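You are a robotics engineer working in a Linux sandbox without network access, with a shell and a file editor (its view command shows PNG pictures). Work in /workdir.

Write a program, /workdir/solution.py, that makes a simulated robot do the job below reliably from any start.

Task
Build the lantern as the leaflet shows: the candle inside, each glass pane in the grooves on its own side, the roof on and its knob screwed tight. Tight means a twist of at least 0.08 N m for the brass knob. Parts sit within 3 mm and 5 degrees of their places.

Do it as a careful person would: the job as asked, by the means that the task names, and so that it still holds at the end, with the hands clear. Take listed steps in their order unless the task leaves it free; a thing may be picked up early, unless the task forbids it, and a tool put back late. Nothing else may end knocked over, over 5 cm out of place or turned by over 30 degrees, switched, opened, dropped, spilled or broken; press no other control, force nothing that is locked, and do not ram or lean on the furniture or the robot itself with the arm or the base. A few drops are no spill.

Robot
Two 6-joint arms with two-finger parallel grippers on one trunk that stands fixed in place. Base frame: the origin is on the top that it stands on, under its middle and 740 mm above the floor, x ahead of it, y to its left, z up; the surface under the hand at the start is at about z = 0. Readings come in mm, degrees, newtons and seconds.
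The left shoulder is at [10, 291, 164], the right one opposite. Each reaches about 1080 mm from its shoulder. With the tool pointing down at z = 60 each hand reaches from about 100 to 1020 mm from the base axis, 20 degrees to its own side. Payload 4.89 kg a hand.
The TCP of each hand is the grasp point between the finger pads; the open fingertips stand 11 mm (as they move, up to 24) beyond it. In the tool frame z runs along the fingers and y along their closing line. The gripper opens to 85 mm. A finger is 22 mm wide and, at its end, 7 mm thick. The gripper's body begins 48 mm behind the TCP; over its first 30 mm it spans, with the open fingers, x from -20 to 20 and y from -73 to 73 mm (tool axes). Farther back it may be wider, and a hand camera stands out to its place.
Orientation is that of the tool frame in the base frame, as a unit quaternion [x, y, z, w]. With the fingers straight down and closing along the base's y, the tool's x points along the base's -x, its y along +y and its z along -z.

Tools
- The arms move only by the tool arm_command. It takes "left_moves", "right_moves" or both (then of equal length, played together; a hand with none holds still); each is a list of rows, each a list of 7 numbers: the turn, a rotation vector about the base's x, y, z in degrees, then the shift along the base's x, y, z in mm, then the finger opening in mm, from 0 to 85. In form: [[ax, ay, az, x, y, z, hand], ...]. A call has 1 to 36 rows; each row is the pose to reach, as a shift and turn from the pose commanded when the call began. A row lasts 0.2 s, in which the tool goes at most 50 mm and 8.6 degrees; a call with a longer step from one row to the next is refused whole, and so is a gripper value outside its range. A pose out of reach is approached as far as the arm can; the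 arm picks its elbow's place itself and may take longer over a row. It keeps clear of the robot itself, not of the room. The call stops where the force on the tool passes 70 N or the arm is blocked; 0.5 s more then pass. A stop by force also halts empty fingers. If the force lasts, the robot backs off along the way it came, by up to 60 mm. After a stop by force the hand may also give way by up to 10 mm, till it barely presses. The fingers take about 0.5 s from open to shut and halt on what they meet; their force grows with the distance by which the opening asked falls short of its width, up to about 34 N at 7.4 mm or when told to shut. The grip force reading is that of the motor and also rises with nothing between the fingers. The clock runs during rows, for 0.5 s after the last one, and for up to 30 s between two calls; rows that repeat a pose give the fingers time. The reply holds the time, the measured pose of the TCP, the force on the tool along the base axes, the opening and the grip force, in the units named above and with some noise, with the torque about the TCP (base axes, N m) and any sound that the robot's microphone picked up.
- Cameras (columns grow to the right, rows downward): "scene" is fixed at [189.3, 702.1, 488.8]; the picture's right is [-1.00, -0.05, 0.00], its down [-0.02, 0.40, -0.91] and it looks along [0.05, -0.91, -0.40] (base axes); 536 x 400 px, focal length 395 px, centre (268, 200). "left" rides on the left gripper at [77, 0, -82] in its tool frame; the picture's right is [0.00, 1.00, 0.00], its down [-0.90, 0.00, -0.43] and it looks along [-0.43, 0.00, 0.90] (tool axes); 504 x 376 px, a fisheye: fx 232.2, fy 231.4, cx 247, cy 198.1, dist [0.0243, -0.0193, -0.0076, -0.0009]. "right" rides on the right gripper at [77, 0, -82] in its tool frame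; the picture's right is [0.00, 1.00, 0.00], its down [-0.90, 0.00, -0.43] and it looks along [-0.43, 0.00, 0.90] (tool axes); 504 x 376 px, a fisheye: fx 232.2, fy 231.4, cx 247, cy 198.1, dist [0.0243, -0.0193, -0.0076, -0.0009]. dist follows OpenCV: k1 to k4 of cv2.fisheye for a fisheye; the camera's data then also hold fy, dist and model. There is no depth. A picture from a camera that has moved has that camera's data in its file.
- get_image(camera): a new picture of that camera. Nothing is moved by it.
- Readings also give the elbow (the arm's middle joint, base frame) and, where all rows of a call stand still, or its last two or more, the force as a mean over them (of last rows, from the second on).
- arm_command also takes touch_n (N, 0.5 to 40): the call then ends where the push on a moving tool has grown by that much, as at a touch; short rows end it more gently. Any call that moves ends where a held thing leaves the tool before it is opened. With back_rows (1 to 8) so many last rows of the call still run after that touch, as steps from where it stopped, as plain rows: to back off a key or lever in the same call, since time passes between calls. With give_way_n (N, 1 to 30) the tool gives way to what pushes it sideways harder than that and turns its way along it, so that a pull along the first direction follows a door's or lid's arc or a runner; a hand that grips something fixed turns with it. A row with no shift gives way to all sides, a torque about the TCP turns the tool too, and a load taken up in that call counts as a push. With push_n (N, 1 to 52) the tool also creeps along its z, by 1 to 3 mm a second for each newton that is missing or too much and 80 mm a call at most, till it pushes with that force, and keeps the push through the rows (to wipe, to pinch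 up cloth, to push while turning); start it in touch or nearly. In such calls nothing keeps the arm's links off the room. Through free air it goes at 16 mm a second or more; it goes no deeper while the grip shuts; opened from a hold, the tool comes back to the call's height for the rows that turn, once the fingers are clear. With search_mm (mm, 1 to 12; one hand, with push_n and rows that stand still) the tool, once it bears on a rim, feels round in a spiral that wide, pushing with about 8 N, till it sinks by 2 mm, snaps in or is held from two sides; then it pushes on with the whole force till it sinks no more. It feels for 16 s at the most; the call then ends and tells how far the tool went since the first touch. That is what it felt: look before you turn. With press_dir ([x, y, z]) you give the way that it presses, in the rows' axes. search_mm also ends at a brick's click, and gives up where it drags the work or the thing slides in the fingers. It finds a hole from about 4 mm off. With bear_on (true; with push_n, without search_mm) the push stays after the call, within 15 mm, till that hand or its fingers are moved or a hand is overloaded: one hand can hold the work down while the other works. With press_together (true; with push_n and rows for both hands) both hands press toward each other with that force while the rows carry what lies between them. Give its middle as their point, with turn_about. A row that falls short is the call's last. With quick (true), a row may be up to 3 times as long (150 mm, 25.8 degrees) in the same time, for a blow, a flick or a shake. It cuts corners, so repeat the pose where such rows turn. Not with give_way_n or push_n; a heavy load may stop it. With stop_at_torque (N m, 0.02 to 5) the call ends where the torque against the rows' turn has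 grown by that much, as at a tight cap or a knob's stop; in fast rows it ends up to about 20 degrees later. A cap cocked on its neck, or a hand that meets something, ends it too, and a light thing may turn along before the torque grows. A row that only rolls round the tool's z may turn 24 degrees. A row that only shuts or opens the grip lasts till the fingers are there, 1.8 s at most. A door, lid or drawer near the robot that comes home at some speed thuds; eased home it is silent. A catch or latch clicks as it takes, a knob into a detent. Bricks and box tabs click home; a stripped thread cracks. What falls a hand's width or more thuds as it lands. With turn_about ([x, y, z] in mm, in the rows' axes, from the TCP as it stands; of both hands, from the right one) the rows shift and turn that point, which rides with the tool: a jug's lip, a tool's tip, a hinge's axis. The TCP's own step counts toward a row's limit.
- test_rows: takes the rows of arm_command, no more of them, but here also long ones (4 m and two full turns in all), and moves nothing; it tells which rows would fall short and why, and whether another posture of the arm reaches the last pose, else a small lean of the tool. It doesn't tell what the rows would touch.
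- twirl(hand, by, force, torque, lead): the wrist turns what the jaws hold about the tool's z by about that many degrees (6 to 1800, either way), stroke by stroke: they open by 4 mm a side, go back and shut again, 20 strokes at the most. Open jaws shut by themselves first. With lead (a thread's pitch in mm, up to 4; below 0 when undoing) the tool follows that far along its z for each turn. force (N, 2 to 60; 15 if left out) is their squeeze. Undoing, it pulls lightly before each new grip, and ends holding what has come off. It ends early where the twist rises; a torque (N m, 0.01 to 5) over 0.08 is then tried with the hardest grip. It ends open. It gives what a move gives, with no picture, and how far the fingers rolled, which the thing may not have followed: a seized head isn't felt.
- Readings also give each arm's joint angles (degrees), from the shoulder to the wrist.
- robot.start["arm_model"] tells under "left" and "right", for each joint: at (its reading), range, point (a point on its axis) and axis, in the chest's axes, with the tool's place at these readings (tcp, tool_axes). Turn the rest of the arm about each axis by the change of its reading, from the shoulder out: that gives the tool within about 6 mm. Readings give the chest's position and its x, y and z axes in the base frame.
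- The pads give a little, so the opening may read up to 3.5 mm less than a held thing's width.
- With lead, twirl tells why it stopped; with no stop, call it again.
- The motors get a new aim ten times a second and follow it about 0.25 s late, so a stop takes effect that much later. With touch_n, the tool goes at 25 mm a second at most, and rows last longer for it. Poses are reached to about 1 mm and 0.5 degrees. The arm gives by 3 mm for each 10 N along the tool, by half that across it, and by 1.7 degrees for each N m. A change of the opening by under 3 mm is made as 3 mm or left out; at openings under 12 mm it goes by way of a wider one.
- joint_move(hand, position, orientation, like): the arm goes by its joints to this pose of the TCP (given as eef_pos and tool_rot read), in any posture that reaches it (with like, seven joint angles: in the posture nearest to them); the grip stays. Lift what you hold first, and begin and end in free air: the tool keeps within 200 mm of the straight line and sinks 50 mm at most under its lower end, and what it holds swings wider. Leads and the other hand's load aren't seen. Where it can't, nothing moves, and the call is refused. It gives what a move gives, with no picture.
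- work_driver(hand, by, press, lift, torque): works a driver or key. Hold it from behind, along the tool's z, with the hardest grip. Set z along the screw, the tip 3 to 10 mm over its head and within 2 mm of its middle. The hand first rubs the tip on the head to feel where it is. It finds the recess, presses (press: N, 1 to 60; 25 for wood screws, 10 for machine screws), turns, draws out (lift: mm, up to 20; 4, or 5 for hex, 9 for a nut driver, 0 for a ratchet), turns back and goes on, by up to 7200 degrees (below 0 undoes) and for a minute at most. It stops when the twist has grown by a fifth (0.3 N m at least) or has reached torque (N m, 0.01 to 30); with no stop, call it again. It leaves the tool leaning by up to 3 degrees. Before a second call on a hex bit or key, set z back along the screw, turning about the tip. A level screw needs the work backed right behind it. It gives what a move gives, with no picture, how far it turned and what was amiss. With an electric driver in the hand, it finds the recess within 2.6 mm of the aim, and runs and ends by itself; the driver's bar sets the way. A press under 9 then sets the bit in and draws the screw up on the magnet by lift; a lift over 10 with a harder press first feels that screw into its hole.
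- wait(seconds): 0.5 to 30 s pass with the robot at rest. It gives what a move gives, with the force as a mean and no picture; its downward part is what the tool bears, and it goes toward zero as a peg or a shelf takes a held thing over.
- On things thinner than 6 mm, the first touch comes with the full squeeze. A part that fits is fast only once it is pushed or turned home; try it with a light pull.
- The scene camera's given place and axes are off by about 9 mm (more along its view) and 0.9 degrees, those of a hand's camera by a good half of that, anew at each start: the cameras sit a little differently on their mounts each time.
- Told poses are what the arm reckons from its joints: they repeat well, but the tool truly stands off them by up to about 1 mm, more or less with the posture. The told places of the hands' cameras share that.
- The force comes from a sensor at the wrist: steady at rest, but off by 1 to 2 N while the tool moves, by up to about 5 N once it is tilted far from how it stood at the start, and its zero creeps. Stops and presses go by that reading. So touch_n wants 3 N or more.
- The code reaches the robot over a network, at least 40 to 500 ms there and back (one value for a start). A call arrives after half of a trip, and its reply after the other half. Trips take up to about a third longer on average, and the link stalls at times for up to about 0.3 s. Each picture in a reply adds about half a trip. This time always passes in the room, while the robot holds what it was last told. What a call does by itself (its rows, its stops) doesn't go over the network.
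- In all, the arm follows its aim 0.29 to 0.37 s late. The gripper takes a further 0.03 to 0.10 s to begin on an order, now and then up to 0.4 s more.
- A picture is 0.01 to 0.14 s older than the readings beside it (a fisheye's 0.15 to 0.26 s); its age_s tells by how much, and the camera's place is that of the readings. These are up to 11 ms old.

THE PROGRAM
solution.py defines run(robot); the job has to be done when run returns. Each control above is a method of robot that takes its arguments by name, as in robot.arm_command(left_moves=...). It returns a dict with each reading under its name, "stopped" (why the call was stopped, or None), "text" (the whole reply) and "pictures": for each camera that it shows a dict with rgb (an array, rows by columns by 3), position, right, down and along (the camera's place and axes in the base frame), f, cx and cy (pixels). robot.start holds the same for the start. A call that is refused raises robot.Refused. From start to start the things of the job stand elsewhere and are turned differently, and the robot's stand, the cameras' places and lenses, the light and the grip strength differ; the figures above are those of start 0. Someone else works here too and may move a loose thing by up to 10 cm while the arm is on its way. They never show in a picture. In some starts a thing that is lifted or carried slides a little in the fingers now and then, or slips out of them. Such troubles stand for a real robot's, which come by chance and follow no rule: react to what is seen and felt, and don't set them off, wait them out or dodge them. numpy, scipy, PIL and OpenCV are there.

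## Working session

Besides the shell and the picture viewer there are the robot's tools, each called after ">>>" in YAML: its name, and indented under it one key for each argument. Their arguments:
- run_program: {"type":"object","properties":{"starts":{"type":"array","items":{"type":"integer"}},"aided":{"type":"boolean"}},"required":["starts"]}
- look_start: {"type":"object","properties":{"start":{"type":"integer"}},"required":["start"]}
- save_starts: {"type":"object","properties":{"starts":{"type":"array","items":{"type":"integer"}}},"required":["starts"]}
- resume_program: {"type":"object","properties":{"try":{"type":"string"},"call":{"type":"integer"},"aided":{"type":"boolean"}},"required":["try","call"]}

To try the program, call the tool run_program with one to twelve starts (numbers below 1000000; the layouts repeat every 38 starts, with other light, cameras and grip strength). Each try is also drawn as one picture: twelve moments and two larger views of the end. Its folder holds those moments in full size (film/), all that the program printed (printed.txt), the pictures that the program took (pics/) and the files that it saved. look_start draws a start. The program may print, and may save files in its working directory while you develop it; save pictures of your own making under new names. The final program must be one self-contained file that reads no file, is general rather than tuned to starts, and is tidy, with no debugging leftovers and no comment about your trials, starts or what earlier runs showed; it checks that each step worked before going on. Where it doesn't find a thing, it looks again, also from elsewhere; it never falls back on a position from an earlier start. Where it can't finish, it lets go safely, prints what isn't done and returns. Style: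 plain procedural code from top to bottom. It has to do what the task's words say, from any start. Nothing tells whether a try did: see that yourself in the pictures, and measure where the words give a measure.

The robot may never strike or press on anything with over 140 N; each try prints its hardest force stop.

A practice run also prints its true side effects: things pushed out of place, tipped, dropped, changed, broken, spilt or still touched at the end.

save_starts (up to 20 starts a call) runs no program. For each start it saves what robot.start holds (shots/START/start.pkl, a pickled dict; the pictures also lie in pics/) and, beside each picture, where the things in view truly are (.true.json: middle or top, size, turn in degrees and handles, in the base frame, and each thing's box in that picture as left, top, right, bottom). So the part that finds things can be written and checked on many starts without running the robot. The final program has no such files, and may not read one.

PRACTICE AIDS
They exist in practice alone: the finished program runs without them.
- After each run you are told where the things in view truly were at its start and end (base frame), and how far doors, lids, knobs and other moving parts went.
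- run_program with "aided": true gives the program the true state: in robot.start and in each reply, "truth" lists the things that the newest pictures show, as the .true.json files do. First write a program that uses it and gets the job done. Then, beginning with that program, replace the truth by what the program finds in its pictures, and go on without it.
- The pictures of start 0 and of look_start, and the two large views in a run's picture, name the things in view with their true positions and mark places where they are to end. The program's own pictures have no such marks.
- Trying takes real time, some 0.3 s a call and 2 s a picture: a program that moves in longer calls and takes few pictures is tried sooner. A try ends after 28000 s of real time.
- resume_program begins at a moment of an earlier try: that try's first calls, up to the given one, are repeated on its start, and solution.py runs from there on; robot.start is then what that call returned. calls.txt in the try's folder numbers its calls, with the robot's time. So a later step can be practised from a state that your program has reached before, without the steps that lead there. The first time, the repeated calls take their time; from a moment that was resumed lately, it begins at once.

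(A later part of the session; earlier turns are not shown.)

```bash
cd /workdir; cat dev/job.py
```

```text
# ---------------------------------------------------------------- choosing how to move a part

GRIP_HEIGHT = {"candle": 28.5, "post": 110, "pane": 94, "roof": 56, "knob": 26}
GRIP_EVERY = {"candle": 15, "post": 90, "pane": 180, "roof": 90, "knob": 15}
WIDTH = {"candle": 37, "post": 16, "pane": 3, "roof": 28, "knob": 25.5}
OPENING = {"candle": 58, "post": 36, "pane": 24, "roof": 50, "knob": 45}
DEPTH = {"candle": 7, "post": 18, "pane": 112, "roof": 9, "knob": 5}
LOOK_FROM = {"candle": 15, "post": 65, "pane": 30, "roof": 20, "knob": 15}
TOUCH = {"candle": 4, "post": 7, "pane": 5, "roof": 6, "knob": 4}
PLAY = {"candle": 1.2, "post": 1.8, "pane": 1.2, "roof": 1.1, "knob": 1.1}
SHORTFALL = {"candle": 4, "post": 6, "pane": 10, "roof": 3, "knob": 1.8}
SEARCHES = ([(0, 0), (1.2, 0), (-1.2, 0), (0, 0.8), (0, -0.8), (0, 0)],
            [(0, 0), (2.4, 0), (-2.4, 0), (1, 1), (-1, -1), (1, -1), (-1, 1), (0, 1.8), (0, -1.8), (0, 0)])


def grips_of(name):
    """Poses of the tool, in the part's frame, at which it can hold the part; each with its lean."""
    return [(abs(lean), pointing_down([0, 0, GRIP_HEIGHT[kind(name)] - 12], yaw) @
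             frame([0, 0, 0], turn([0, lean, 0])) @ frame(-12 * UP))
            for lean in (0, -15, 15, -28) for yaw in range(0, 360, GRIP_EVERY[kind(name)])]


def places_of(name, first_side=None):
    """Poses in the base's frame at which the part is where it belongs."""
    if kind(name) == "post":
        return free_sockets()
    if kind(name) == "pane":
        side = 90 * (PANES.index(name) + (state["first side"] if first_side is None else first_side))
        return [standing(spin(side) @ vec(0, -45, 22), side + flip) for flip in (0, 180)]
    height = {"candle": 22, "roof": 125, "knob": 184}[name]
    return [standing(height * UP, yaw) for yaw in range(0, 360, 90 if name == "roof" else 60)]


def column_room(hand, poses, name, grips):
    """Room for the hand on its way straight between each of the poses and the height at which it carries the part."""
    level, gap = travel_height(GRIP_HEIGHT[kind(name)]), OPENING[kind(name)]
    lower = [shifted(pose, UP * t * max(0, level - pose[2, 3])) for pose in poses for t in (0, 0.25, 0.55)]
    loads = [load_spheres(name, grip) for grip in grips]
    return np.minimum(clearance(hand, lower, gap, [name]).reshape(-1, 3).min(1),
                      clearance(hand, [raised(pose, level) for pose in poses], gap, [name], loads))


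def turn_cost(a, b):
    return 0.008 * abs(wrap(heading(a[:3, 1]) - heading(b[:3, 1])))


def best_place(hand, name, grip, places):
    """Merit of the best of the places for a part that is held with this grip, and that place."""
    poses = [state["things"]["base"] @ place @ grip for place in places]
    room = column_room(hand, poses, name, [grip])
    merits = [min(r, 12) - turn_cost(pose, pointing_down([0, 0, 0], 0)) for r, pose in zip(room, poses)]
    return max(merits), places[int(np.argmax(merits))]


def best_grip(name, places):
    """Merit of the best way to take the part to one of the places, with the hand and the grip for it."""
    best = (-np.inf, None, None)
    for hand in HANDS:
        grips = grips_of(name)
        poses = [state["things"][name] @ grip for _, grip in grips]
        rooms = column_room(hand, poses, name, [grip for _, grip in grips])
        merits = [min(room, 12) - 0.4 * lean - turn_cost(pose, state[hand]["aim"]) - (state[hand]["aim"][2, 3] > 600) * 2
                  - 4 * sum(gap_between(pose, failed)[1] < 20 for failed in state["failed grips"])
                  for room, (lean, _), pose in zip(rooms, grips, poses)]
        for k in np.argsort(merits)[::-1]:
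            if merits[k] > best[0]:
                shortage = min(0, best_place(hand, name, grips[k][1], places)[0] - 10)
                best = max(best, (merits[k] + shortage, hand, grips[k][1]), key=lambda way: way[0])
    return best


def roomiest(hand, poses):
    """The first of the poses that leaves the hand enough room, or else the one that leaves most."""
    load = load_of(hand)
    poses = [raised(pose, travel_height(hang_of(pose, load))) for pose in poses]
    return poses[int(np.argmax(np.minimum(clearance(hand, poses, state[hand]["gap"], load=load), 10)))]


def level_shift(pose, x, y):
    """The tool's pose shifted along the level directions of its own x and y."""
    across = pose[:3, 1] * [1, 1, 0]
    return shifted(pose, x * np.cross(UP, across) + y * across)


# ---------------------------------------------------------------- taking a part

def locate(name, views, shift, least=0.35):
    """Correct the pose of a thing that stands about where it was last seen."""
    pose, shares = fit_edges(views, name, state["things"][name], spread_of(name, shift))
    if shares.min() < least:
        raise Trouble(f"the {name} is not where it was")
    record(name, pose)
    return pose


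def holds(hand):
    return abs(reading(hand, "finger_gap") - state[hand]["held"]["width"]) < 2


def check_hold(hand):
    if not holds(hand):
        raise Trouble(f"the {state[hand]['held']['name']} is not between the fingers")


def look_at_load(hand, lifted=True):
    """Take a picture and correct from it how the part sits in the fingers; once lifted, it may slide down or swing."""
    check_hold(hand)
    held, view = state[hand]["held"], look(hand)
    name, across = held["name"], view["tool"][:3, 1]
    pose = view["load"][name]
    pads = frame(apply(pose, UP * (GRIP_HEIGHT[kind(name)] - 10)), np.stack([np.cross(across, UP), across, UP], 1))
    x, z, pitch = (0.4, 6, 5) if lifted else (1.2, 0.3, 0.05)
    if kind(name) in ENDS:
        pose = fit_ends(view, name, pose, pads, vec(x, z, pitch / 2))
        pose = fit_edges([view], name, pose, (0, 0.4, 0, 0.2, 0, 0.4), (2.5, 1.5), pads)[0]
    else:
        yaw, pitch = float(name == "roof"), pitch * (name != "knob")
        starts = [moved(pose, pads, [0, 0, dz], [0, angle, 0]) for dz, angle in ((0, 0), (-z, 0), (0, 2 * pitch), (0, -2 * pitch))]
        slid, better = max((fit_edges([view], name, start, (x, 0.4, z, 0.3, pitch, 4 * yaw), (10, 5, 2.5, 1.5), pads)
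                            for start in starts), key=lambda fit: fit[1][0])
        pose, share = fit_edges([view], name, pose, (x, 0.4, 0.3, 0.2, 0.1, yaw), (2.5, 1.5), pads)
        if better[0] > share[0] + 0.1:
            pose = slid
    held["grip"] = np.linalg.inv(pose) @ view["tool"]
    view["load"][name] = pose
    return view


def upright_grip(pose, grip):
    """The tool's pose for a grip on a part that leans a little: at its place on the part, but not leaning with it."""
    return frame(apply(pose, grip[:3, 3]), spin(yaw_of(pose)) @ grip[:3, :3])


def approach(hand, name, grip):
    """Look at the part from aside and from above; returns its pose and that of the tool for this grip."""
    things, on_table = state["things"], not state[OTHER[hand]]["held"]
    goal, least = things[name] @ grip, 0.35 if on_table else 0.22
    travel(hand, roomiest(hand, [level_shift(goal, x, y) for x in (-30, 0, 30) for y in (65, -65)]), gap=OPENING[kind(name)])
    views = [look(hand)]
    if on_table:
        seen = refine(name, things[name], views)[0]
        things[name] = seen @ standing([0, 0, 0], 90 * round(wrap(yaw_of(things[name]) - yaw_of(seen)) / 90))
    travel(hand, shifted(upright_grip(locate(name, views, 2, least), grip), 52 * UP))
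    views.append(look(hand))
    if on_table and kind(name) in HOLDER:
        things[name] = best_fit(views, name, things[name], 4)[0]
    pose = locate(name, views if kind(name) == "pane" else views[1:], 2, least)
    if kind(name) == "post":
        things[name] = turn_to_grooves(views, pose)
    return things[name], upright_grip(pose, grip)


def weight_on(hand):
    order("wait", seconds=0.6)
    return -reading(hand, "wrist_force")[2]


def grasp(hand, name, pose, goal, origin):
    """Come down over the part to the goal and shut the fingers; origin is where it can be set down again."""
    settle(hand, shifted(goal, 45 * UP), np.zeros(3), 0.7)
    state[hand]["unloaded"] = weight_on(hand)
    go(hand, shifted(state[hand]["aim"], -45 * UP), step=5, touch_n=6)
    state["handled"].add(name)
    go(hand, gap=0, rest=2)
    state[hand]["held"] = {"name": name, "grip": centred(tool_pose(hand), pose, name), "from": origin,
                           "width": WIDTH[kind(name)], "offers": []}


def take(name):
    """Grip the part in the way that suits its place best, and lift it."""
    things = state["things"]
    if name == PANES[0]:
        state["first side"] = max(range(4), key=lambda side: min(
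            best_grip(pane, places_of(pane, side))[0] for pane in PANES if pane in things))
    for _ in range(2):
        merit, hand, grip = best_grip(name, places_of(name))
        if merit < -16:
            raise Trouble(f"no arm can get at the {name}")
        state["hand"] = hand
        pose, goal = approach(hand, name, grip)
        if best_place(hand, name, np.linalg.inv(pose) @ goal, places_of(name))[0] > min(merit, 4):
            break
    state["failed grips"].append(goal)
    grasp(hand, name, pose, goal, goal)
    origin = state[hand]["aim"]
    things.pop(name)
    look_at_load(hand, lifted=False)
    go(hand, shifted(origin, 24 * UP), step=4, rest=0)
    if kind(name) in HOLDER and weight_on(hand) - state[hand]["unloaded"] > 2.9:
        move(hand, origin, step=4, touch_n=6)
        let_go(hand)
        raise Trouble(f"the {HOLDER[kind(name)]} came up with the {name}")
    check_hold(hand)
    state["failed grips"].clear()


def let_go(hand):
    """Open the fingers a little wider than what is between them."""
    state[hand]["held"] = None
    move(hand, shifted(state[hand]["aim"], 0.6 * UP), gap=min(85.0, float(reading(hand, "finger_gap")) + 17), rest=2)


def set_down(hand):
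    """Take the held part back to where it came from and leave it there."""
    origin = state[hand]["held"]["from"]
    travel(hand, shifted(origin, 25 * UP))
    move(hand, shifted(origin, -2 * UP), step=2, touch_n=4)
    let_go(hand)
    go(hand, shifted(state[hand]["aim"], 40 * UP), step=15)


def centred(tool, pose, name):
    """The grip on a part that stood at the pose, once the pads have centred and straightened it."""
    grip = np.linalg.inv(pose) @ tool
    across = grip[:3, 1] * [1, 1, 0]
    if kind(name) in ("post", "pane"):
        across = np.round(across)
    across /= np.linalg.norm(across)
    axes = turn(np.degrees(np.cross(grip[:3, 1], across))) @ grip[:3, :3]
    return frame(grip[:3, 3] - across * (grip[:3, 3] @ across), axes)


# ---------------------------------------------------------------- putting a part in

def settle(hand, goal, point, tolerance):
    """Bring a point that rides with the tool over its goal, trying out the arm's small steps."""
    aim, lags, tried = goal, [], []
    for _ in range(6):
        go(hand, aim)
        reached = apply(tool_pose(hand), point)
        error = np.linalg.norm((reached - apply(goal, point))[:2])
        if error < tolerance:
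            return
        tried.append((error, aim))
        lags.append((reached - apply(aim, point)) * [1, 1, 0])
        aim = shifted(goal, -np.mean(lags, 0))
    go(hand, min(tried, key=lambda entry: entry[0])[1])


def seat_for(name, place, views):
    """Where the part has to go: a pane between its two posts as they stand, any other part by the base."""
    seat = state["things"]["base"] @ place
    if kind(name) != "pane":
        return seat
    tops = []
    for post in sorted(POSTS, key=lambda post: np.linalg.norm(state["things"][post][:3, 3] - seat[:3, 3]))[:2]:
        pose, _ = fit_edges(views, post, state["things"][post], (0.3, 0.3, 0, 0.25, 0.25, 1), (2, 1.5))
        tops.append(apply(pose, 130 * UP))
    yaw = yaw_of(seat) + wrap(heading(tops[1] - tops[0]) - yaw_of(seat), 180)
    return standing(at_height(np.mean(tops, 0), seat[2, 3]), yaw)


def way_in(hand, name, seat):
    """Poses of the tool that take the part from just above the rim to a little below its seat.

    A pane dips one corner into its groove first, eases that post outward and levels out. It then weaves
    to and fro, so that an edge that rides on the lip of its groove drops in.
    """
    grip, depth = state[hand]["held"]["grip"], DEPTH[kind(name)]
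    poses = [shifted(seat, UP * (depth + 5)) @ grip]
    if kind(name) == "pane":
        entries = [[seat @ frame([side * (41 + x), 0, depth + z], turn([0, side * tilt, 0])) @ frame([-41 * side, 0, 0]) @ grip
                    for x, z, tilt in ((-1.8, 5, 6), (-1.8, -5, 6), (1.6, -5, 6), (1.6, -5, 0), (0, -7, 0))] for side in (1, -1)]
        stages = max(entries, key=lambda stages: clearance(hand, stages[:2], 3).min())
        poses = stages[:1] + [pose for a, b in zip(stages, stages[1:]) for pose in steps_between(a, b, 1.2, 0.8)]
        poses += [seat @ frame([0, 2.5 * np.sin(k * np.pi / 6), depth - 7 - k]) @ grip for k in range(1, 25)]
        depth -= 36
    heights = np.r_[np.arange(depth + 4, depth - 6, -1), np.arange(depth - 6, 10, -3), np.arange(min(depth - 6, 10), -6, -1)]
    return poses + [shifted(seat, UP * height) @ grip for height in heights]


def sink(hand, name, seat, poses):
    """Lower the part through the poses till it touches; returns how far above its seat it is then."""
    grip = state[hand]["held"]["grip"]
    settle(hand, poses[0], np.linalg.inv(grip)[:3, 3], 0.3)
    lag = (state[hand]["aim"] - poses[0])[:3, 3]
    move(hand, *[shifted(pose, lag) for pose in poses[1:]], rest=0, touch_n=TOUCH[kind(name)])
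    check_hold(hand)
    return (tool_pose(hand) @ np.linalg.inv(grip))[2, 3] - seat[2, 3]


def feel_in(hand, name, place, search):
    """Look from close by and try the offsets of the search in turn; returns whether the part has gone in."""
    held, depth = state[hand]["held"], DEPTH[kind(name)]
    hover = shifted(state["things"]["base"] @ place @ held["grip"], UP * (depth + LOOK_FROM[kind(name)]))
    asides = [level_shift(hover, 0, side * 14 * (kind(name) in ENDS)) for side in (1, -1)]
    travel(hand, min(asides, key=lambda pose: gap_between(pose, state["things"]["base"])[0]))
    views = [look_at_load(hand)]
    if name != "roof":
        locate("base", views, 1.0, 0.3)
    seat, rim = seat_for(name, place, views), depth
    way = way_in(hand, name, seat)
    go(hand, at_level(way[0], hover[2, 3]), rest=0)
    for x, y in PLAY[kind(name)] * np.array(search):
        poses = [level_shift(pose, x, y) for pose in way]
        above = sink(hand, name, seat, poses)
        if above < rim - depth + SHORTFALL[kind(name)]:
            return True
        rim = max(rim, above)
        go(hand, raised(state[hand]["aim"], poses[0][2, 3]), step=4, rest=0)
        if kind(name) == "pane" and above < depth - 15:
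            break
    return False


def shows(name, pose, view):
    """Whether the picture shows the part at the pose: a pane by its colour, any other part by its edges."""
    if kind(name) == "pane":
        points = apply(pose, lattice([-28, -14, 0, 14, 28], [0], [40, 70, 98]))
        return votes([view], points[None], blocks(state["things"], [name]))[..., COLOURS.index(name)].mean() > 0.12
    found, share = fit_edges([view], name, pose, spread_of(name, 2), (3, 1.5))
    return share[0] > 0.45 and gap_between(found, pose)[0] < 5


def confirm(hand, name, place, above):
    """Look at the part's place from above it, at a pane's from beside that, and count the part in if it is there."""
    things = state["things"]
    things[name] = things["base"] @ place
    if kind(name) == "pane":
        above = roomiest(hand, sorted([level_shift(above, 0, y) for y in (65, -65)],
                                      key=lambda pose: -gap_between(pose, things["base"])[0]))
    travel(hand, above)
    if not shows(name, things[name], look(hand)):
        raise Trouble(f"the {name} is not to be seen in its place")
    state["built"][name] = place


def put(hand):
    """Carry the held part to the lantern, feel it into its place, let go and see that it has stayed there."""
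    things, held = state["things"], state[hand]["held"]
    name = held["name"]
    place = best_place(hand, name, held["grip"], places_of(name))[1]
    back = -150 if name == "roof" else -60
    for search in SEARCHES:
        centre = frame(things["base"][:3, 3], (things["base"] @ place @ held["grip"])[:3, :3])
        shifts = ((back, 0), (back, 60), (back, -60), (0, back), (0, -back), (0, 0))
        travel(hand, roomiest(hand, [level_shift(centre, x, y) for x, y in shifts]))
        locate("base", [look_at_load(hand)], 4)
        if feel_in(hand, name, place, search):
            break
    else:
        raise Trouble(f"the {name} does not go in")
    let_go(hand)
    go(hand, shifted(state[hand]["aim"], 52 * UP), step=15)
    confirm(hand, name, place, state[hand]["aim"])


def tighten(hand):
    """Screw the knob down till the wrist feels it go tight."""
    things, built = state["things"], state["built"]
    for _ in range(6):
        poses = [pointing_down(things["knob"][:3, 3] + UP * GRIP_HEIGHT["knob"], yaw) for yaw in range(0, 360, 30)]
        room = np.minimum(column_room(hand, poses, "knob", []), 60)
        goal = poses[int(np.argmax(room + np.roll(room, 2) + np.roll(room, -2)))]
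        travel(hand, shifted(goal, 45 * UP), gap=OPENING["knob"])
        view = look(hand)
        locate("base", [view], 4)
        if not shows("knob", things["knob"], view):
            del built["knob"]
            raise Trouble("the knob is not on the roof")
        goal = frame(things["knob"][:3, 3] + UP * GRIP_HEIGHT["knob"], goal[:3, :3])
        settle(hand, shifted(goal, 30 * UP), np.zeros(3), 0.4)
        go(hand, shifted(state[hand]["aim"], -31 * UP), step=5, touch_n=6)
        reply = order("twirl", hand=hand, by=900, force=15, torque=0.12, lead=1.0)
        state[hand].update(aim=tool_pose(hand), gap=OPENING["knob"])
        built["knob"] = raised(shifted(built["knob"], -UP * abs(reply.get("fingers rolled", 0)) / 360), 178)
        record("base", things["base"])
        go(hand, shifted(state[hand]["aim"], 45 * UP), step=15)
        if "torque asked for" in (reply["stopped"] or ""):
            state["tight"] = True
            return
    raise Trouble("the knob does not go tight")
```

```bash
cd /workdir; cat dev/fallen.py dev/rescue.py dev/main.py
```

```text
# ---------------------------------------------------------------- finding a part that has fallen

COLOUR_OF = {"candle": "white", "post": "walnut", "roof": "copper", "knob": "yellow"}
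WAIST = {"candle": 8, "post": 65, "pane": 54, "roof": 41, "knob": 15.5}
PIECES = {"post": [BODIES["post"]], "pane": [BODIES["pane"]], "candle": [BODIES["candle"][::3]],
          "roof": [np.r_[BODIES["roof"], ring(14, 30)], np.r_[ring(14, 30), ring(14, 52)]],
          "knob": [np.r_[ring(7, 0), ring(7, 10)], BODIES["knob"][36::3]]}


def waist_of(name, pose):
    return pose @ frame(UP * WAIST[kind(name)])


def tilt_of(pose):
    return float(np.degrees(np.arccos(np.clip(pose[2, 2], -1, 1))))


def rolled_level(name, pose):
    """The pose of a lying part, turned about its own axis till its x is level and its y points up."""
    axes = spin(heading(pose[:3, 2]) + 90) @ turn([tilt_of(pose), 0, 0])
    return frame(waist_of(name, pose)[:3, 3], axes) @ frame(-UP * WAIST[kind(name)])


def spot_fallen(name, views):
    """Where the part's colour shows, for a post also the way in which it lies, and how well it shows."""
    if kind(name) == "post":
        shapes = [(np.c_[[-54, -27, 0, 27, 54], np.zeros(5), heights], lattice([-40, 0, 40], [-26, 26], [heights[2]]), range(0, period, 6))
                  for heights, period in (([14] * 5, 180), ([38] * 5, 180), ([14, 22, 30, 38, 46], 360))]
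    else:
        radius = {"pane": 34, "roof": 45, "candle": 10, "knob": 6}[kind(name)]
        shapes = [(ring(radius, z), ring(2 * radius + 12, z), [0]) for z in (14, 30)]
    if kind(name) == "pane":
        shapes.append((lattice([-33, 0, 33], [0], [30, 70]), lattice([-75, 75], [0], [50]), range(0, 180, 10)))
    colour = COLOUR_OF.get(kind(name), name)
    grid = survey_grid(views, vec(340, -20, 0), vec(380, 640), 4, blocks(state["things"], [name]))
    matches = [(*best_match(grid, [(colour, 1, inner), (colour, -0.7, outer)], yaws, robot_places()), inner[:, 2].mean())
               for inner, outer, yaws in shapes]
    pose, score, height = max(matches, key=lambda match: match[1])
    return at_level(pose, height), score


def paint(canvas, view, pieces, pose, value):
    """Fill the silhouettes of convex pieces."""
    for piece in pieces:
        pixels = np.round(8 * project(view, apply(pose, piece))).astype(np.int32)
        cv2.fillConvexPoly(canvas, cv2.convexHull(pixels), value, shift=3)
    return canvas


def gain_map(name, view):
    """For each pixel, what speaks for or against the part being there; nothing does where other parts are."""
    likeness = colour_maps(view)[..., COLOURS.index(COLOUR_OF.get(kind(name), name))]
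    pixels = np.dstack(np.indices(likeness.shape)[::-1])
    gain = ((likeness - 0.4) * unhidden(view, on_level(view, pixels, 10))).astype(np.float32)
    for other, pose in state["things"].items():
        if other in PARTS and other != name:
            paint(gain, view, PIECES[kind(other)], pose, 0)
    return gain


def search_pose(name, views, spot):
    """The pose near the spot in which the part covers most of its colour, by drawing ever closer guesses."""
    random, gains = np.random.default_rng(0), [gain_map(name, view) for view in views]

    def rated(pose):
        if kind(name) == "post" and lean_of(pose) > 40:
            pose = rolled_level(name, pose)
        lowest = apply(pose, np.concatenate(PIECES[kind(name)]))[:, 2].min()
        pose = shifted(pose, UP * (-lowest if lowest < 12 else 21 - lowest if lowest < 32 else 0))
        pieces = [body_of(name, pose)] if kind(name) == "post" else PIECES[kind(name)]
        masks = [paint(np.zeros(gain.shape, np.uint8), view, pieces, pose, 1) for view, gain in zip(views, gains)]
        return sum(cv2.mean(gain, mask)[0] * cv2.countNonZero(mask) for gain, mask in zip(gains, masks)), pose

    turns = [*Rotation.random(300, random).as_matrix(), *(turn(random.normal(0, 8, 3)) for _ in range(30)),
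             *(turn(random.normal(0, 8, 3)) @ turn([0, 90, 0]) @ spin(90) for _ in range(70))]
    guesses = [rated(spot @ frame(random.normal(0, 6, 3), axes) @ frame(-UP * WAIST[kind(name)])) for axes in turns]
    for size in np.geomspace(1, 0.05, 14):
        guesses = sorted(guesses, key=lambda guess: -guess[0])[:12]
        guesses += [rated(moved(pose, waist_of(name, pose), random.normal(0, 10 * size, 3), random.normal(0, 25 * size, 3)))
                    for _, pose in guesses for _ in range(14)]
    return max(guesses, key=lambda guess: guess[0])[1]


def groove_line(name, face, view, heights):
    """Along the face of a post that looks along x: above zero where the view shows a groove, below where it shows none."""
    strip = apply(face, lattice([8], np.linspace(-6, 6, 25), heights).reshape(25, -1, 3))
    eye = apply(np.linalg.inv(face), view["pose"][:3, 3])
    seen = unhidden(view, strip[12], blocks(state["things"], [name]))
    if eye[0] < 0.6 * abs(eye[1]) or seen[50:-50].sum() < 25:
        return 0 * heights
    light = gaussian_filter1d(sample(np.log(view["rgb"].astype(np.float32).mean(2) + 6), project(view, strip)), 1.5)
    line = (np.minimum(light[:-12], light[12:]) - light[6:-6]).max(0)
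    depth = np.median(line[50:-50][seen[50:-50]])
    return (np.clip(line, 0, depth) - depth / 2) * seen * (depth > 0.17)


def ends_evidence(name, pose, views):
    """How much speaks for a post's top being where the pose has it, and how far along itself the post has to shift.

    Its grooves run out at its top and end short of its foot.
    """
    heights = np.arange(-30, 161)
    groove = sum(groove_line(name, pose @ standing([0, 0, 0], yaw), view, heights) for view in views for yaw in range(0, 360, 90))
    line = apply(pose, lattice([-5, 5], [8], heights)).reshape(2, -1, 3)
    wood = votes(views, line, blocks(state["things"], [name]))[..., COLOURS.index("walnut")].mean(0)
    wood -= np.median(wood) / 2
    matches = [max((groove[first + k:first + k + 113].sum() + wood[30 + k:160 + k].sum() - 0.01 * k * k, k) for k in range(-15, 16))
               for first in (47, 30)]
    return (matches[0][0] - matches[1][0]) / 8, max(matches)[1]


def top_evidence(name, pose, view):
    """How much the view speaks for the part's top being where the pose has it.

    A pane has its white blossom above the middle; a candle has its amber flame in the middle of its top.
    """
    if kind(name) == "pane":
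        points = [apply(pose, lattice(range(-12, 13, 4), [0], heights)) for heights in (range(62, 75, 3), range(34, 47, 3))]
        upper, lower = votes([view], np.array(points), [])[..., COLOURS.index("white")].mean(1)
        return upper - lower
    eye = apply(np.linalg.inv(pose), view["pose"][:3, 3])
    facing = np.round(eye[2] / np.linalg.norm(eye))
    warmth = np.log(view["rgb"].astype(np.float32) + 10) @ np.float32([1, 0, -1])
    middle, rim = sample(warmth, project(view, apply(pose, [ring(radius, 16 * (facing > 0)) for radius in (1.5, 12)])))
    return (np.median(middle) - np.median(rim) - 0.3) * facing


def right_way_up(name, pose, views):
    """The pose, turned end over end if the pictures say so; None if they do not tell top from foot."""
    if name in ("roof", "knob"):
        return pose
    if kind(name) == "post":
        evidence, shift = ends_evidence(name, pose, views)
        pose = pose @ frame(shift * UP)
    else:
        evidence = sum(top_evidence(name, pose, view) for view in views)
    if abs(evidence) < 0.3:
        return None
    return pose if evidence > 0 else moved(pose, waist_of(name, pose), [0, 0, 0], [0, 180, 0])


def side_look(hand, name, direction, view):
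    """A pose of the tool, as low as may be, from which its camera sees the whole part from that direction."""
    pose = state["things"][name]
    middle, ends = waist_of(name, pose)[:3, 3], apply(pose, lattice([-6, 6], [0], np.linspace(0, 2 * WAIST[kind(name)], 7)))
    for height, slant, aside, yaw in lattice((60, 95, 130, 190), (0.9, 0.6), (0, 25, -25), (0, 85, -85, 45, -45)):
        eye = middle + spin(direction) @ vec(slant * (height + 70), aside, 0)
        goal = pointing_down(at_height(eye, height), direction + 180 + yaw) @ frame([-CAMERA_AT[0], 0, 0])
        seen = {**view, "pose": goal @ np.linalg.inv(view["tool"]) @ view["pose"], "tool": goal}
        if unhidden(seen, ends, blocks(state["things"], [name])).all():
            if clearance(hand, [shifted(goal, rise * UP) for rise in (0, 40, 80, 130)], 85).min() > 10:
                return goal
    return None


def examine(name, spot):
    """Look at the spot from above and from two sides; returns the part's pose, how well it fits, and the views."""
    rounds = [[pointing_down(at_height(spot[:3, 3] + offset, 195), yaw) for yaw in (0, 60, -60, 120, -120)]
              for offset in ring(70, 0, 3)]
    hand = state["hand"] = max(HANDS, key=lambda hand: sum(min(clearance(hand, poses, 85).max(), 60) for poses in rounds))
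    views = []
    for poses in rounds:
        if clearance(hand, poses, 85).max() > 0:
            travel(hand, roomiest(hand, poses), gap=85)
            views.append(look(hand))
    if not views:
        raise Trouble(f"no arm can get at the {name}")
    pose = state["things"][name] = search_pose(name, views, spot)
    spot = standing(waist_of(name, pose)[:3, 3], heading(pose[:3, 2]))
    for side in (0, 180) if name == "candle" else (90, -90):
        goal = side_look(hand, name, yaw_of(spot) + side, views[0])
        if goal is not None:
            travel(hand, goal)
            views.append(look(hand))
    pose = search_pose(name, views, spot)
    spread = (3, 3, 3, 5, 5, 5 * (kind(name) in ("pane", "roof") or lean_of(pose) < 40))
    return *fit_edges(views, name, pose, spread, (4, 2.5, 1.5), waist_of(name, pose)), views

# ---------------------------------------------------------------- picking up a part that has fallen

SIDE_WIDTH = {"candle": 37, "post": 16, "pane": 82, "roof": 28, "knob": 15}
SIDE_HEIGHTS = {"candle": [-5], "post": [65, 45, 25], "pane": [54, 40, 26], "roof": [], "knob": [-2]}
SIDE_DEPTH = {"candle": 15, "post": 17, "pane": 11, "knob": 15}
RESTING = {"candle": 19, "post": 8, "pane": 1.5, "roof": 0, "knob": 12.8}
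TAKEN_HIGHER = {"knob": 8}


def laid(name, pose):
    """The pose of a lying part with its x made level and its y up, and flat on the table if it nearly is."""
    middle = waist_of(name, pose)[:3, 3]
    if abs(90 - tilt_of(pose)) < 6 and middle[2] < RESTING[kind(name)] + 5:
        axes = spin(heading(pose[:3, 2])) @ turn([0, 90, 0])
        pose = frame(at_height(middle, RESTING[kind(name)]), axes) @ frame(-UP * WAIST[kind(name)])
    return rolled_level(name, pose)


def side_grips(name):
    """Poses of the tool, in the frame of a laid part, at which it holds the part with its camera toward the foot."""
    return [frame([0, SIDE_DEPTH[kind(name)], height], spin(-90) @ turn([0, 90, 0])) for height in SIDE_HEIGHTS[kind(name)]]


def pick_room(hand, name, goal, gap):
    """Room for the hand on its way along its own z to the goal; little if the tool leans far."""
    poses = [goal @ frame(-back * UP) for back in (3, 25, 55)]
    poses += [raised(poses[-1], height) for height in (140, travel_height(60))]
    return min(clearance(hand, poses, gap, [name]).min(), 50 - tilt_of(goal @ frame([0, 0, 0], DOWN)), 12)


def pushes_along(body, shift):
    """Poses of the shut fingers behind a body, on the table or on a low support; each with its stroke and a cost."""
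    way, middle = shift / np.linalg.norm(shift), body.mean(0)
    across = np.cross(UP, way)
    for aside in (0, 24, -24):
        lane = body[np.abs((body - middle) @ across - aside) < 9]
        if len(lane):
            rear = lane[np.argmin(lane @ way)]
            for back, floor, yaw in lattice((15, 26), (0, 22) if rear[2] > 21 else (0,), range(0, 360, 45)):
                tips = at_height(middle + aside * across + ((rear - middle) @ way - back) * way, floor + 4)
                for lean, toward in ((0, 0), (26, 0), (26, 55), (26, -55)):
                    pose = frame(tips + 0.15 * lean * UP, turn(lean * spin(toward) @ across) @ spin(heading(way) + yaw) @ DOWN)
                    yield pose @ frame(-24 * UP), shift + (back - 10) * way, 0.1 * (abs(aside) + lean)


def push_free(name, pose):
    """Push the part with the shut fingers, past what stands around it, to where it has more room."""
    x, y, low, high = BLOCKS[kind(name)][0]
    body = apply(pose, lattice(np.linspace(-x, x, 2 + x // 6), np.linspace(-y, y, 2 + y // 6), np.linspace(low, high, 12)))
    obstacles = blocks(state["things"], [name]) + STAND

    def room(points):
        return from_blocks(np.c_[points, np.zeros(len(points))][:, None], obstacles)

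    def merit(shift):
        rubbing = sum(np.maximum(np.minimum(room(body), 5) - room(body + t * shift), 0).mean() for t in (0.1, 0.3, 0.6, 1))
        return np.minimum(room((body + shift) * [1, 1, 0] + 5 * UP), 35).mean() - 15 * rubbing

    ways = []
    for shift in sorted(np.r_[ring(50, 0, 24), ring(25, 0, 12)], key=merit)[-8:]:
        pushes, worth = list(pushes_along(body, shift)), merit(shift)
        down = [shifted(start @ frame(-min(rise, 45) * UP), max(0, rise - 45) * UP) for start, _, _ in pushes for rise in (0, 20, 45, 130)]
        along = [shifted(start, t * push) for start, push, _ in pushes for t in (0.35, 0.7, 1)]
        for hand in HANDS:
            spaces = np.minimum(clearance(hand, down, 0).reshape(-1, 4).min(1), clearance(hand, along, 0, [name]).reshape(-1, 3).min(1))
            ways += [(worth + 0.5 * min(space, 6) - cost - turn_cost(start, state[hand]["aim"]), hand, start, push)
                     for space, (start, push, cost) in zip(spaces, pushes) if space > 1]
    if not ways:
        raise Trouble(f"no arm can get at the {name}")
    _, hand, start, push = max(ways, key=lambda way: way[0])
    state["hand"] = hand
    travel(hand, start @ frame(-45 * UP), gap=0)
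    if move(hand, start, shifted(start, -9 * UP), step=3, touch_n=3.5):
        go(hand, shifted(state[hand]["aim"], 0.8 * UP))
    move(hand, shifted(state[hand]["aim"], push), step=4, touch_n=8)
    go(hand, shifted(state[hand]["aim"], -0.1 * push), shifted(state[hand]["aim"], 50 * UP - 0.1 * push), step=10)


def pick_up(name, pose, views):
    """Grip a part that leans by its top and one that lies by its sides; returns whether there was room for that."""
    lying, gap = tilt_of(pose) > 40, OPENING[kind(name)]
    width, grips = WIDTH[kind(name)], [grip for _, grip in grips_of(name)]
    offers = dict.fromkeys(HANDS, [])
    if lying:
        if kind(name) == "pane" and abs(pose[2, 0]) > 0.12:
            return False
        higher = [shifted(grip, UP * TAKEN_HIGHER.get(name, 0)) for lean, grip in grips_of(name) if lean == 0]
        offers = {hand: [(best_place(OTHER[hand], name, grip, places_of(name))[0], grip) for grip in higher] for hand in HANDS}
        width, grips = SIDE_WIDTH[kind(name)], side_grips(name)
        gap, pose = min(85, width + 12), laid(name, pose)
    ways = []
    for hand in HANDS:
        for grip in grips:
            placing = max(merit for merit, _ in offers[hand]) if lying else best_place(hand, name, grip, places_of(name))[0]
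            room = pick_room(hand, name, pose @ grip, gap)
            if room > 1.5 and all(gap_between(pose @ grip, failed)[0] > 8 for failed in state["failed grips"]):
                ways.append((room + min(placing, 8) + 0.1 * grip[2, 3] + (hand == state["hand"]), hand, grip))
    if not ways:
        return False
    _, hand, grip = max(ways, key=lambda way: way[0])
    state["hand"] = hand
    travel(hand, pose @ grip @ frame(-55 * UP), gap=gap)
    views = [look(hand)]
    pose = fit_edges(views, name, pose, (2, 0.3, 2, 0.2, 2, 0) if lying else (2, 2, 0.3, 0.2, 0.2, 2), (3, 1.5), waist_of(name, pose))[0]
    goal = pose @ grip
    state["failed grips"].append(goal)
    settle(hand, goal @ frame(-12 * UP), np.zeros(3), 0.5)
    if move(hand, state[hand]["aim"] @ frame(UP * (12 + 6 * lying)), step=2, touch_n=4) and kind(name) != "pane":
        go(hand, state[hand]["aim"] @ frame(-2.5 * UP))
    go(hand, gap=0, rest=2)
    deeper = (np.linalg.inv(goal) @ tool_pose(hand))[2, 3]
    state[hand]["held"] = {"name": name, "grip": grip @ frame(deeper * UP), "from": state[hand]["aim"], "width": width,
                           "offers": offers[hand]}
    state["things"].pop(name)
    check_hold(hand)
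    go(hand, shifted(state[hand]["aim"], 30 * UP), step=5)
    check_hold(hand)
    state["failed grips"].clear()
    return True


def hand_over(giver):
    """Hold the part upright for the other hand, which takes it by its top."""
    things, taker, held = state["things"], OTHER[giver], state[giver]["held"]
    name = held["name"]
    travel(giver, frame([380, 0, 350], spin(-30 * SIDE[giver]) @ turn([0, 90, 0])))
    check_hold(giver)
    things[name] = tool_pose(giver) @ np.linalg.inv(held["grip"])

    def best_offer():
        rooms = clearance(taker, [things[name] @ grip for _, grip in held["offers"]], OPENING[kind(name)], [name])
        return things[name] @ held["offers"][np.argmax(np.minimum(rooms, 12) + [merit for merit, _ in held["offers"]])][1]

    for _ in range(2):
        pose, goal = approach(taker, name, np.linalg.inv(things[name]) @ best_offer())
        if gap_between(goal, best_offer())[1] < 45:
            break
    grasp(taker, name, pose, goal, frame(at_height(held["from"][:3, 3], GRIP_HEIGHT[kind(name)]), goal[:3, :3]))
    check_hold(taker)
    let_go(giver)
    state["hand"] = taker
    go(giver, state[giver]["aim"] @ frame(-70 * UP), step=15)
    make_way_for(taker)
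    things.pop(name)
    look_at_load(taker, lifted=False)


def check_places(name):
    """Look whether a part that is nowhere on the table has dropped into its place."""
    base, views = state["things"]["base"], state["views"]
    place = max(places_of(name), key=lambda place: mark_score(name, base @ place, views))
    if mark_score(name, base @ place, views) < 0.2:
        raise Trouble(f"the {name} is not to be seen")
    _, hand, grip = max(((best_place(hand, name, grip, [place])[0] - lean, hand, grip)
                         for hand in HANDS for lean, grip in grips_of(name)), key=lambda way: way[0])
    state["hand"] = hand
    go(hand, gap=OPENING[kind(name)])
    confirm(hand, name, place, shifted(base @ place @ grip, 52 * UP))


def recover(name):
    """Find a part that may have fallen, and pick it up unless it stands upright."""
    things = state["things"]
    spot, score = spot_fallen(name, state["views"])
    if score < 0.5 and name in things:
        if kind(name) == "post":
            return state["doubtful"].discard(name)
        spot = waist_of(name, things[name])
    elif score < 0.38:
        return check_places(name)
    things.pop(name, None)
    pose, shares, views = examine(name, spot)
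    things[name] = pose
    guess = standing(waist_of(name, pose)[:3, 3], heading(pose[:3, 1]) - 90)
    upright, upright_shares = stand_on_table_or_holder(name, guess, views)
    if upright_shares.mean() > (0.35 if lean_of(pose) < 6 else max(0.6, shares.mean())):
        state["doubtful"].discard(name)
        return record(name, upright)
    if shares.mean() < 0.25:
        raise Trouble(f"cannot make out how the {name} lies")
    righted = right_way_up(name, pose, views)
    if righted is None or not pick_up(name, righted, views):
        push_free(name, pose)
        raise Trouble(f"the {name} had to be pushed into the open")

# ---------------------------------------------------------------- the job

def begin(robot):
    state.update({"robot": robot, "reply": robot.start, "things": {}, "built": {}, "failed grips": [],
                  "handled": set(), "doubtful": set(), "hand": "right", "tight": False})
    for hand in HANDS:
        pose = tool_pose(hand)
        state[hand] = {"aim": pose, "gap": 85.0, "fix": np.zeros(12), "held": None,
                       "mount": axes_of(robot.start["pictures"][hand]).T @ pose[:3, :3],
                       "shoulder": vec(*robot.start["arm_model"][hand]["point"][0]) + robot.start["chest position"]}


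def take_stock(name, attempt):
    """After a mishap: go up and find everything anew. A part that is still held by its top is kept for two more tries."""
    order("wait", seconds=1.0)
    state["doubtful"] = state["handled"] & {name}
    for hand in HANDS:
        if state[hand]["held"] and not holds(hand):
            let_go(hand)
    for hand in HANDS:
        if state[hand]["held"]:
            state["things"].pop(name, None)
            if state[hand]["held"]["offers"] or attempt % 3 == 2:
                set_down(hand)
    hand = state["hand"]
    views = overview(hand, attempt)
    if not state[hand]["held"]:
        views += overview(OTHER[hand], attempt)
    find_all(views)


def next_part():
    return next((name for name in PARTS if name not in state["built"]), "knob")


def work_on(name):
    """Do what is next to do for the part."""
    held = state[state["hand"]]["held"]
    if held and held["offers"]:
        hand_over(state["hand"])
    elif held:
        put(state["hand"])
    elif name in state["built"]:
        tighten(state["hand"])
    elif name in state["doubtful"] or name not in state["things"]:
        recover(name)
    else:
        take(name)


def build(views):
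    """Put the parts in, one by one; after a mishap look round and go on from how things are then."""
    mishaps, sure = dict.fromkeys(PARTS, 0), True
    while not state["tight"] and mishaps[next_part()] < 8:
        name = next_part()
        try:
            if not sure:
                take_stock(name, mishaps[name] - 1)
            elif "base" not in state["things"]:
                find_all(views)
            else:
                work_on(name)
            sure = True
        except Trouble as trouble:
            print(f"At the {name}: {trouble}.")
            mishaps[name] += 1
            sure = False


def withdraw():
    """Set down what is still held and take the hand out of the way."""
    for hand in HANDS:
        if state[hand]["held"]:
            set_down(hand)
    travel(state["hand"], parked(state["hand"]))


def run(robot):
    begin(robot)
    try:
        build(first_survey())
        withdraw()
    except Trouble as trouble:
        print(f"Stopped: {trouble}.")
    missing = [name for name in PARTS if name not in state["built"]]
    if missing:
        print("Not done: these parts are not in the lantern:", ", ".join(missing))
    print("The lantern is built and its knob is tight." if state["tight"] else "Not done: the knob is not screwed tight.")
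```

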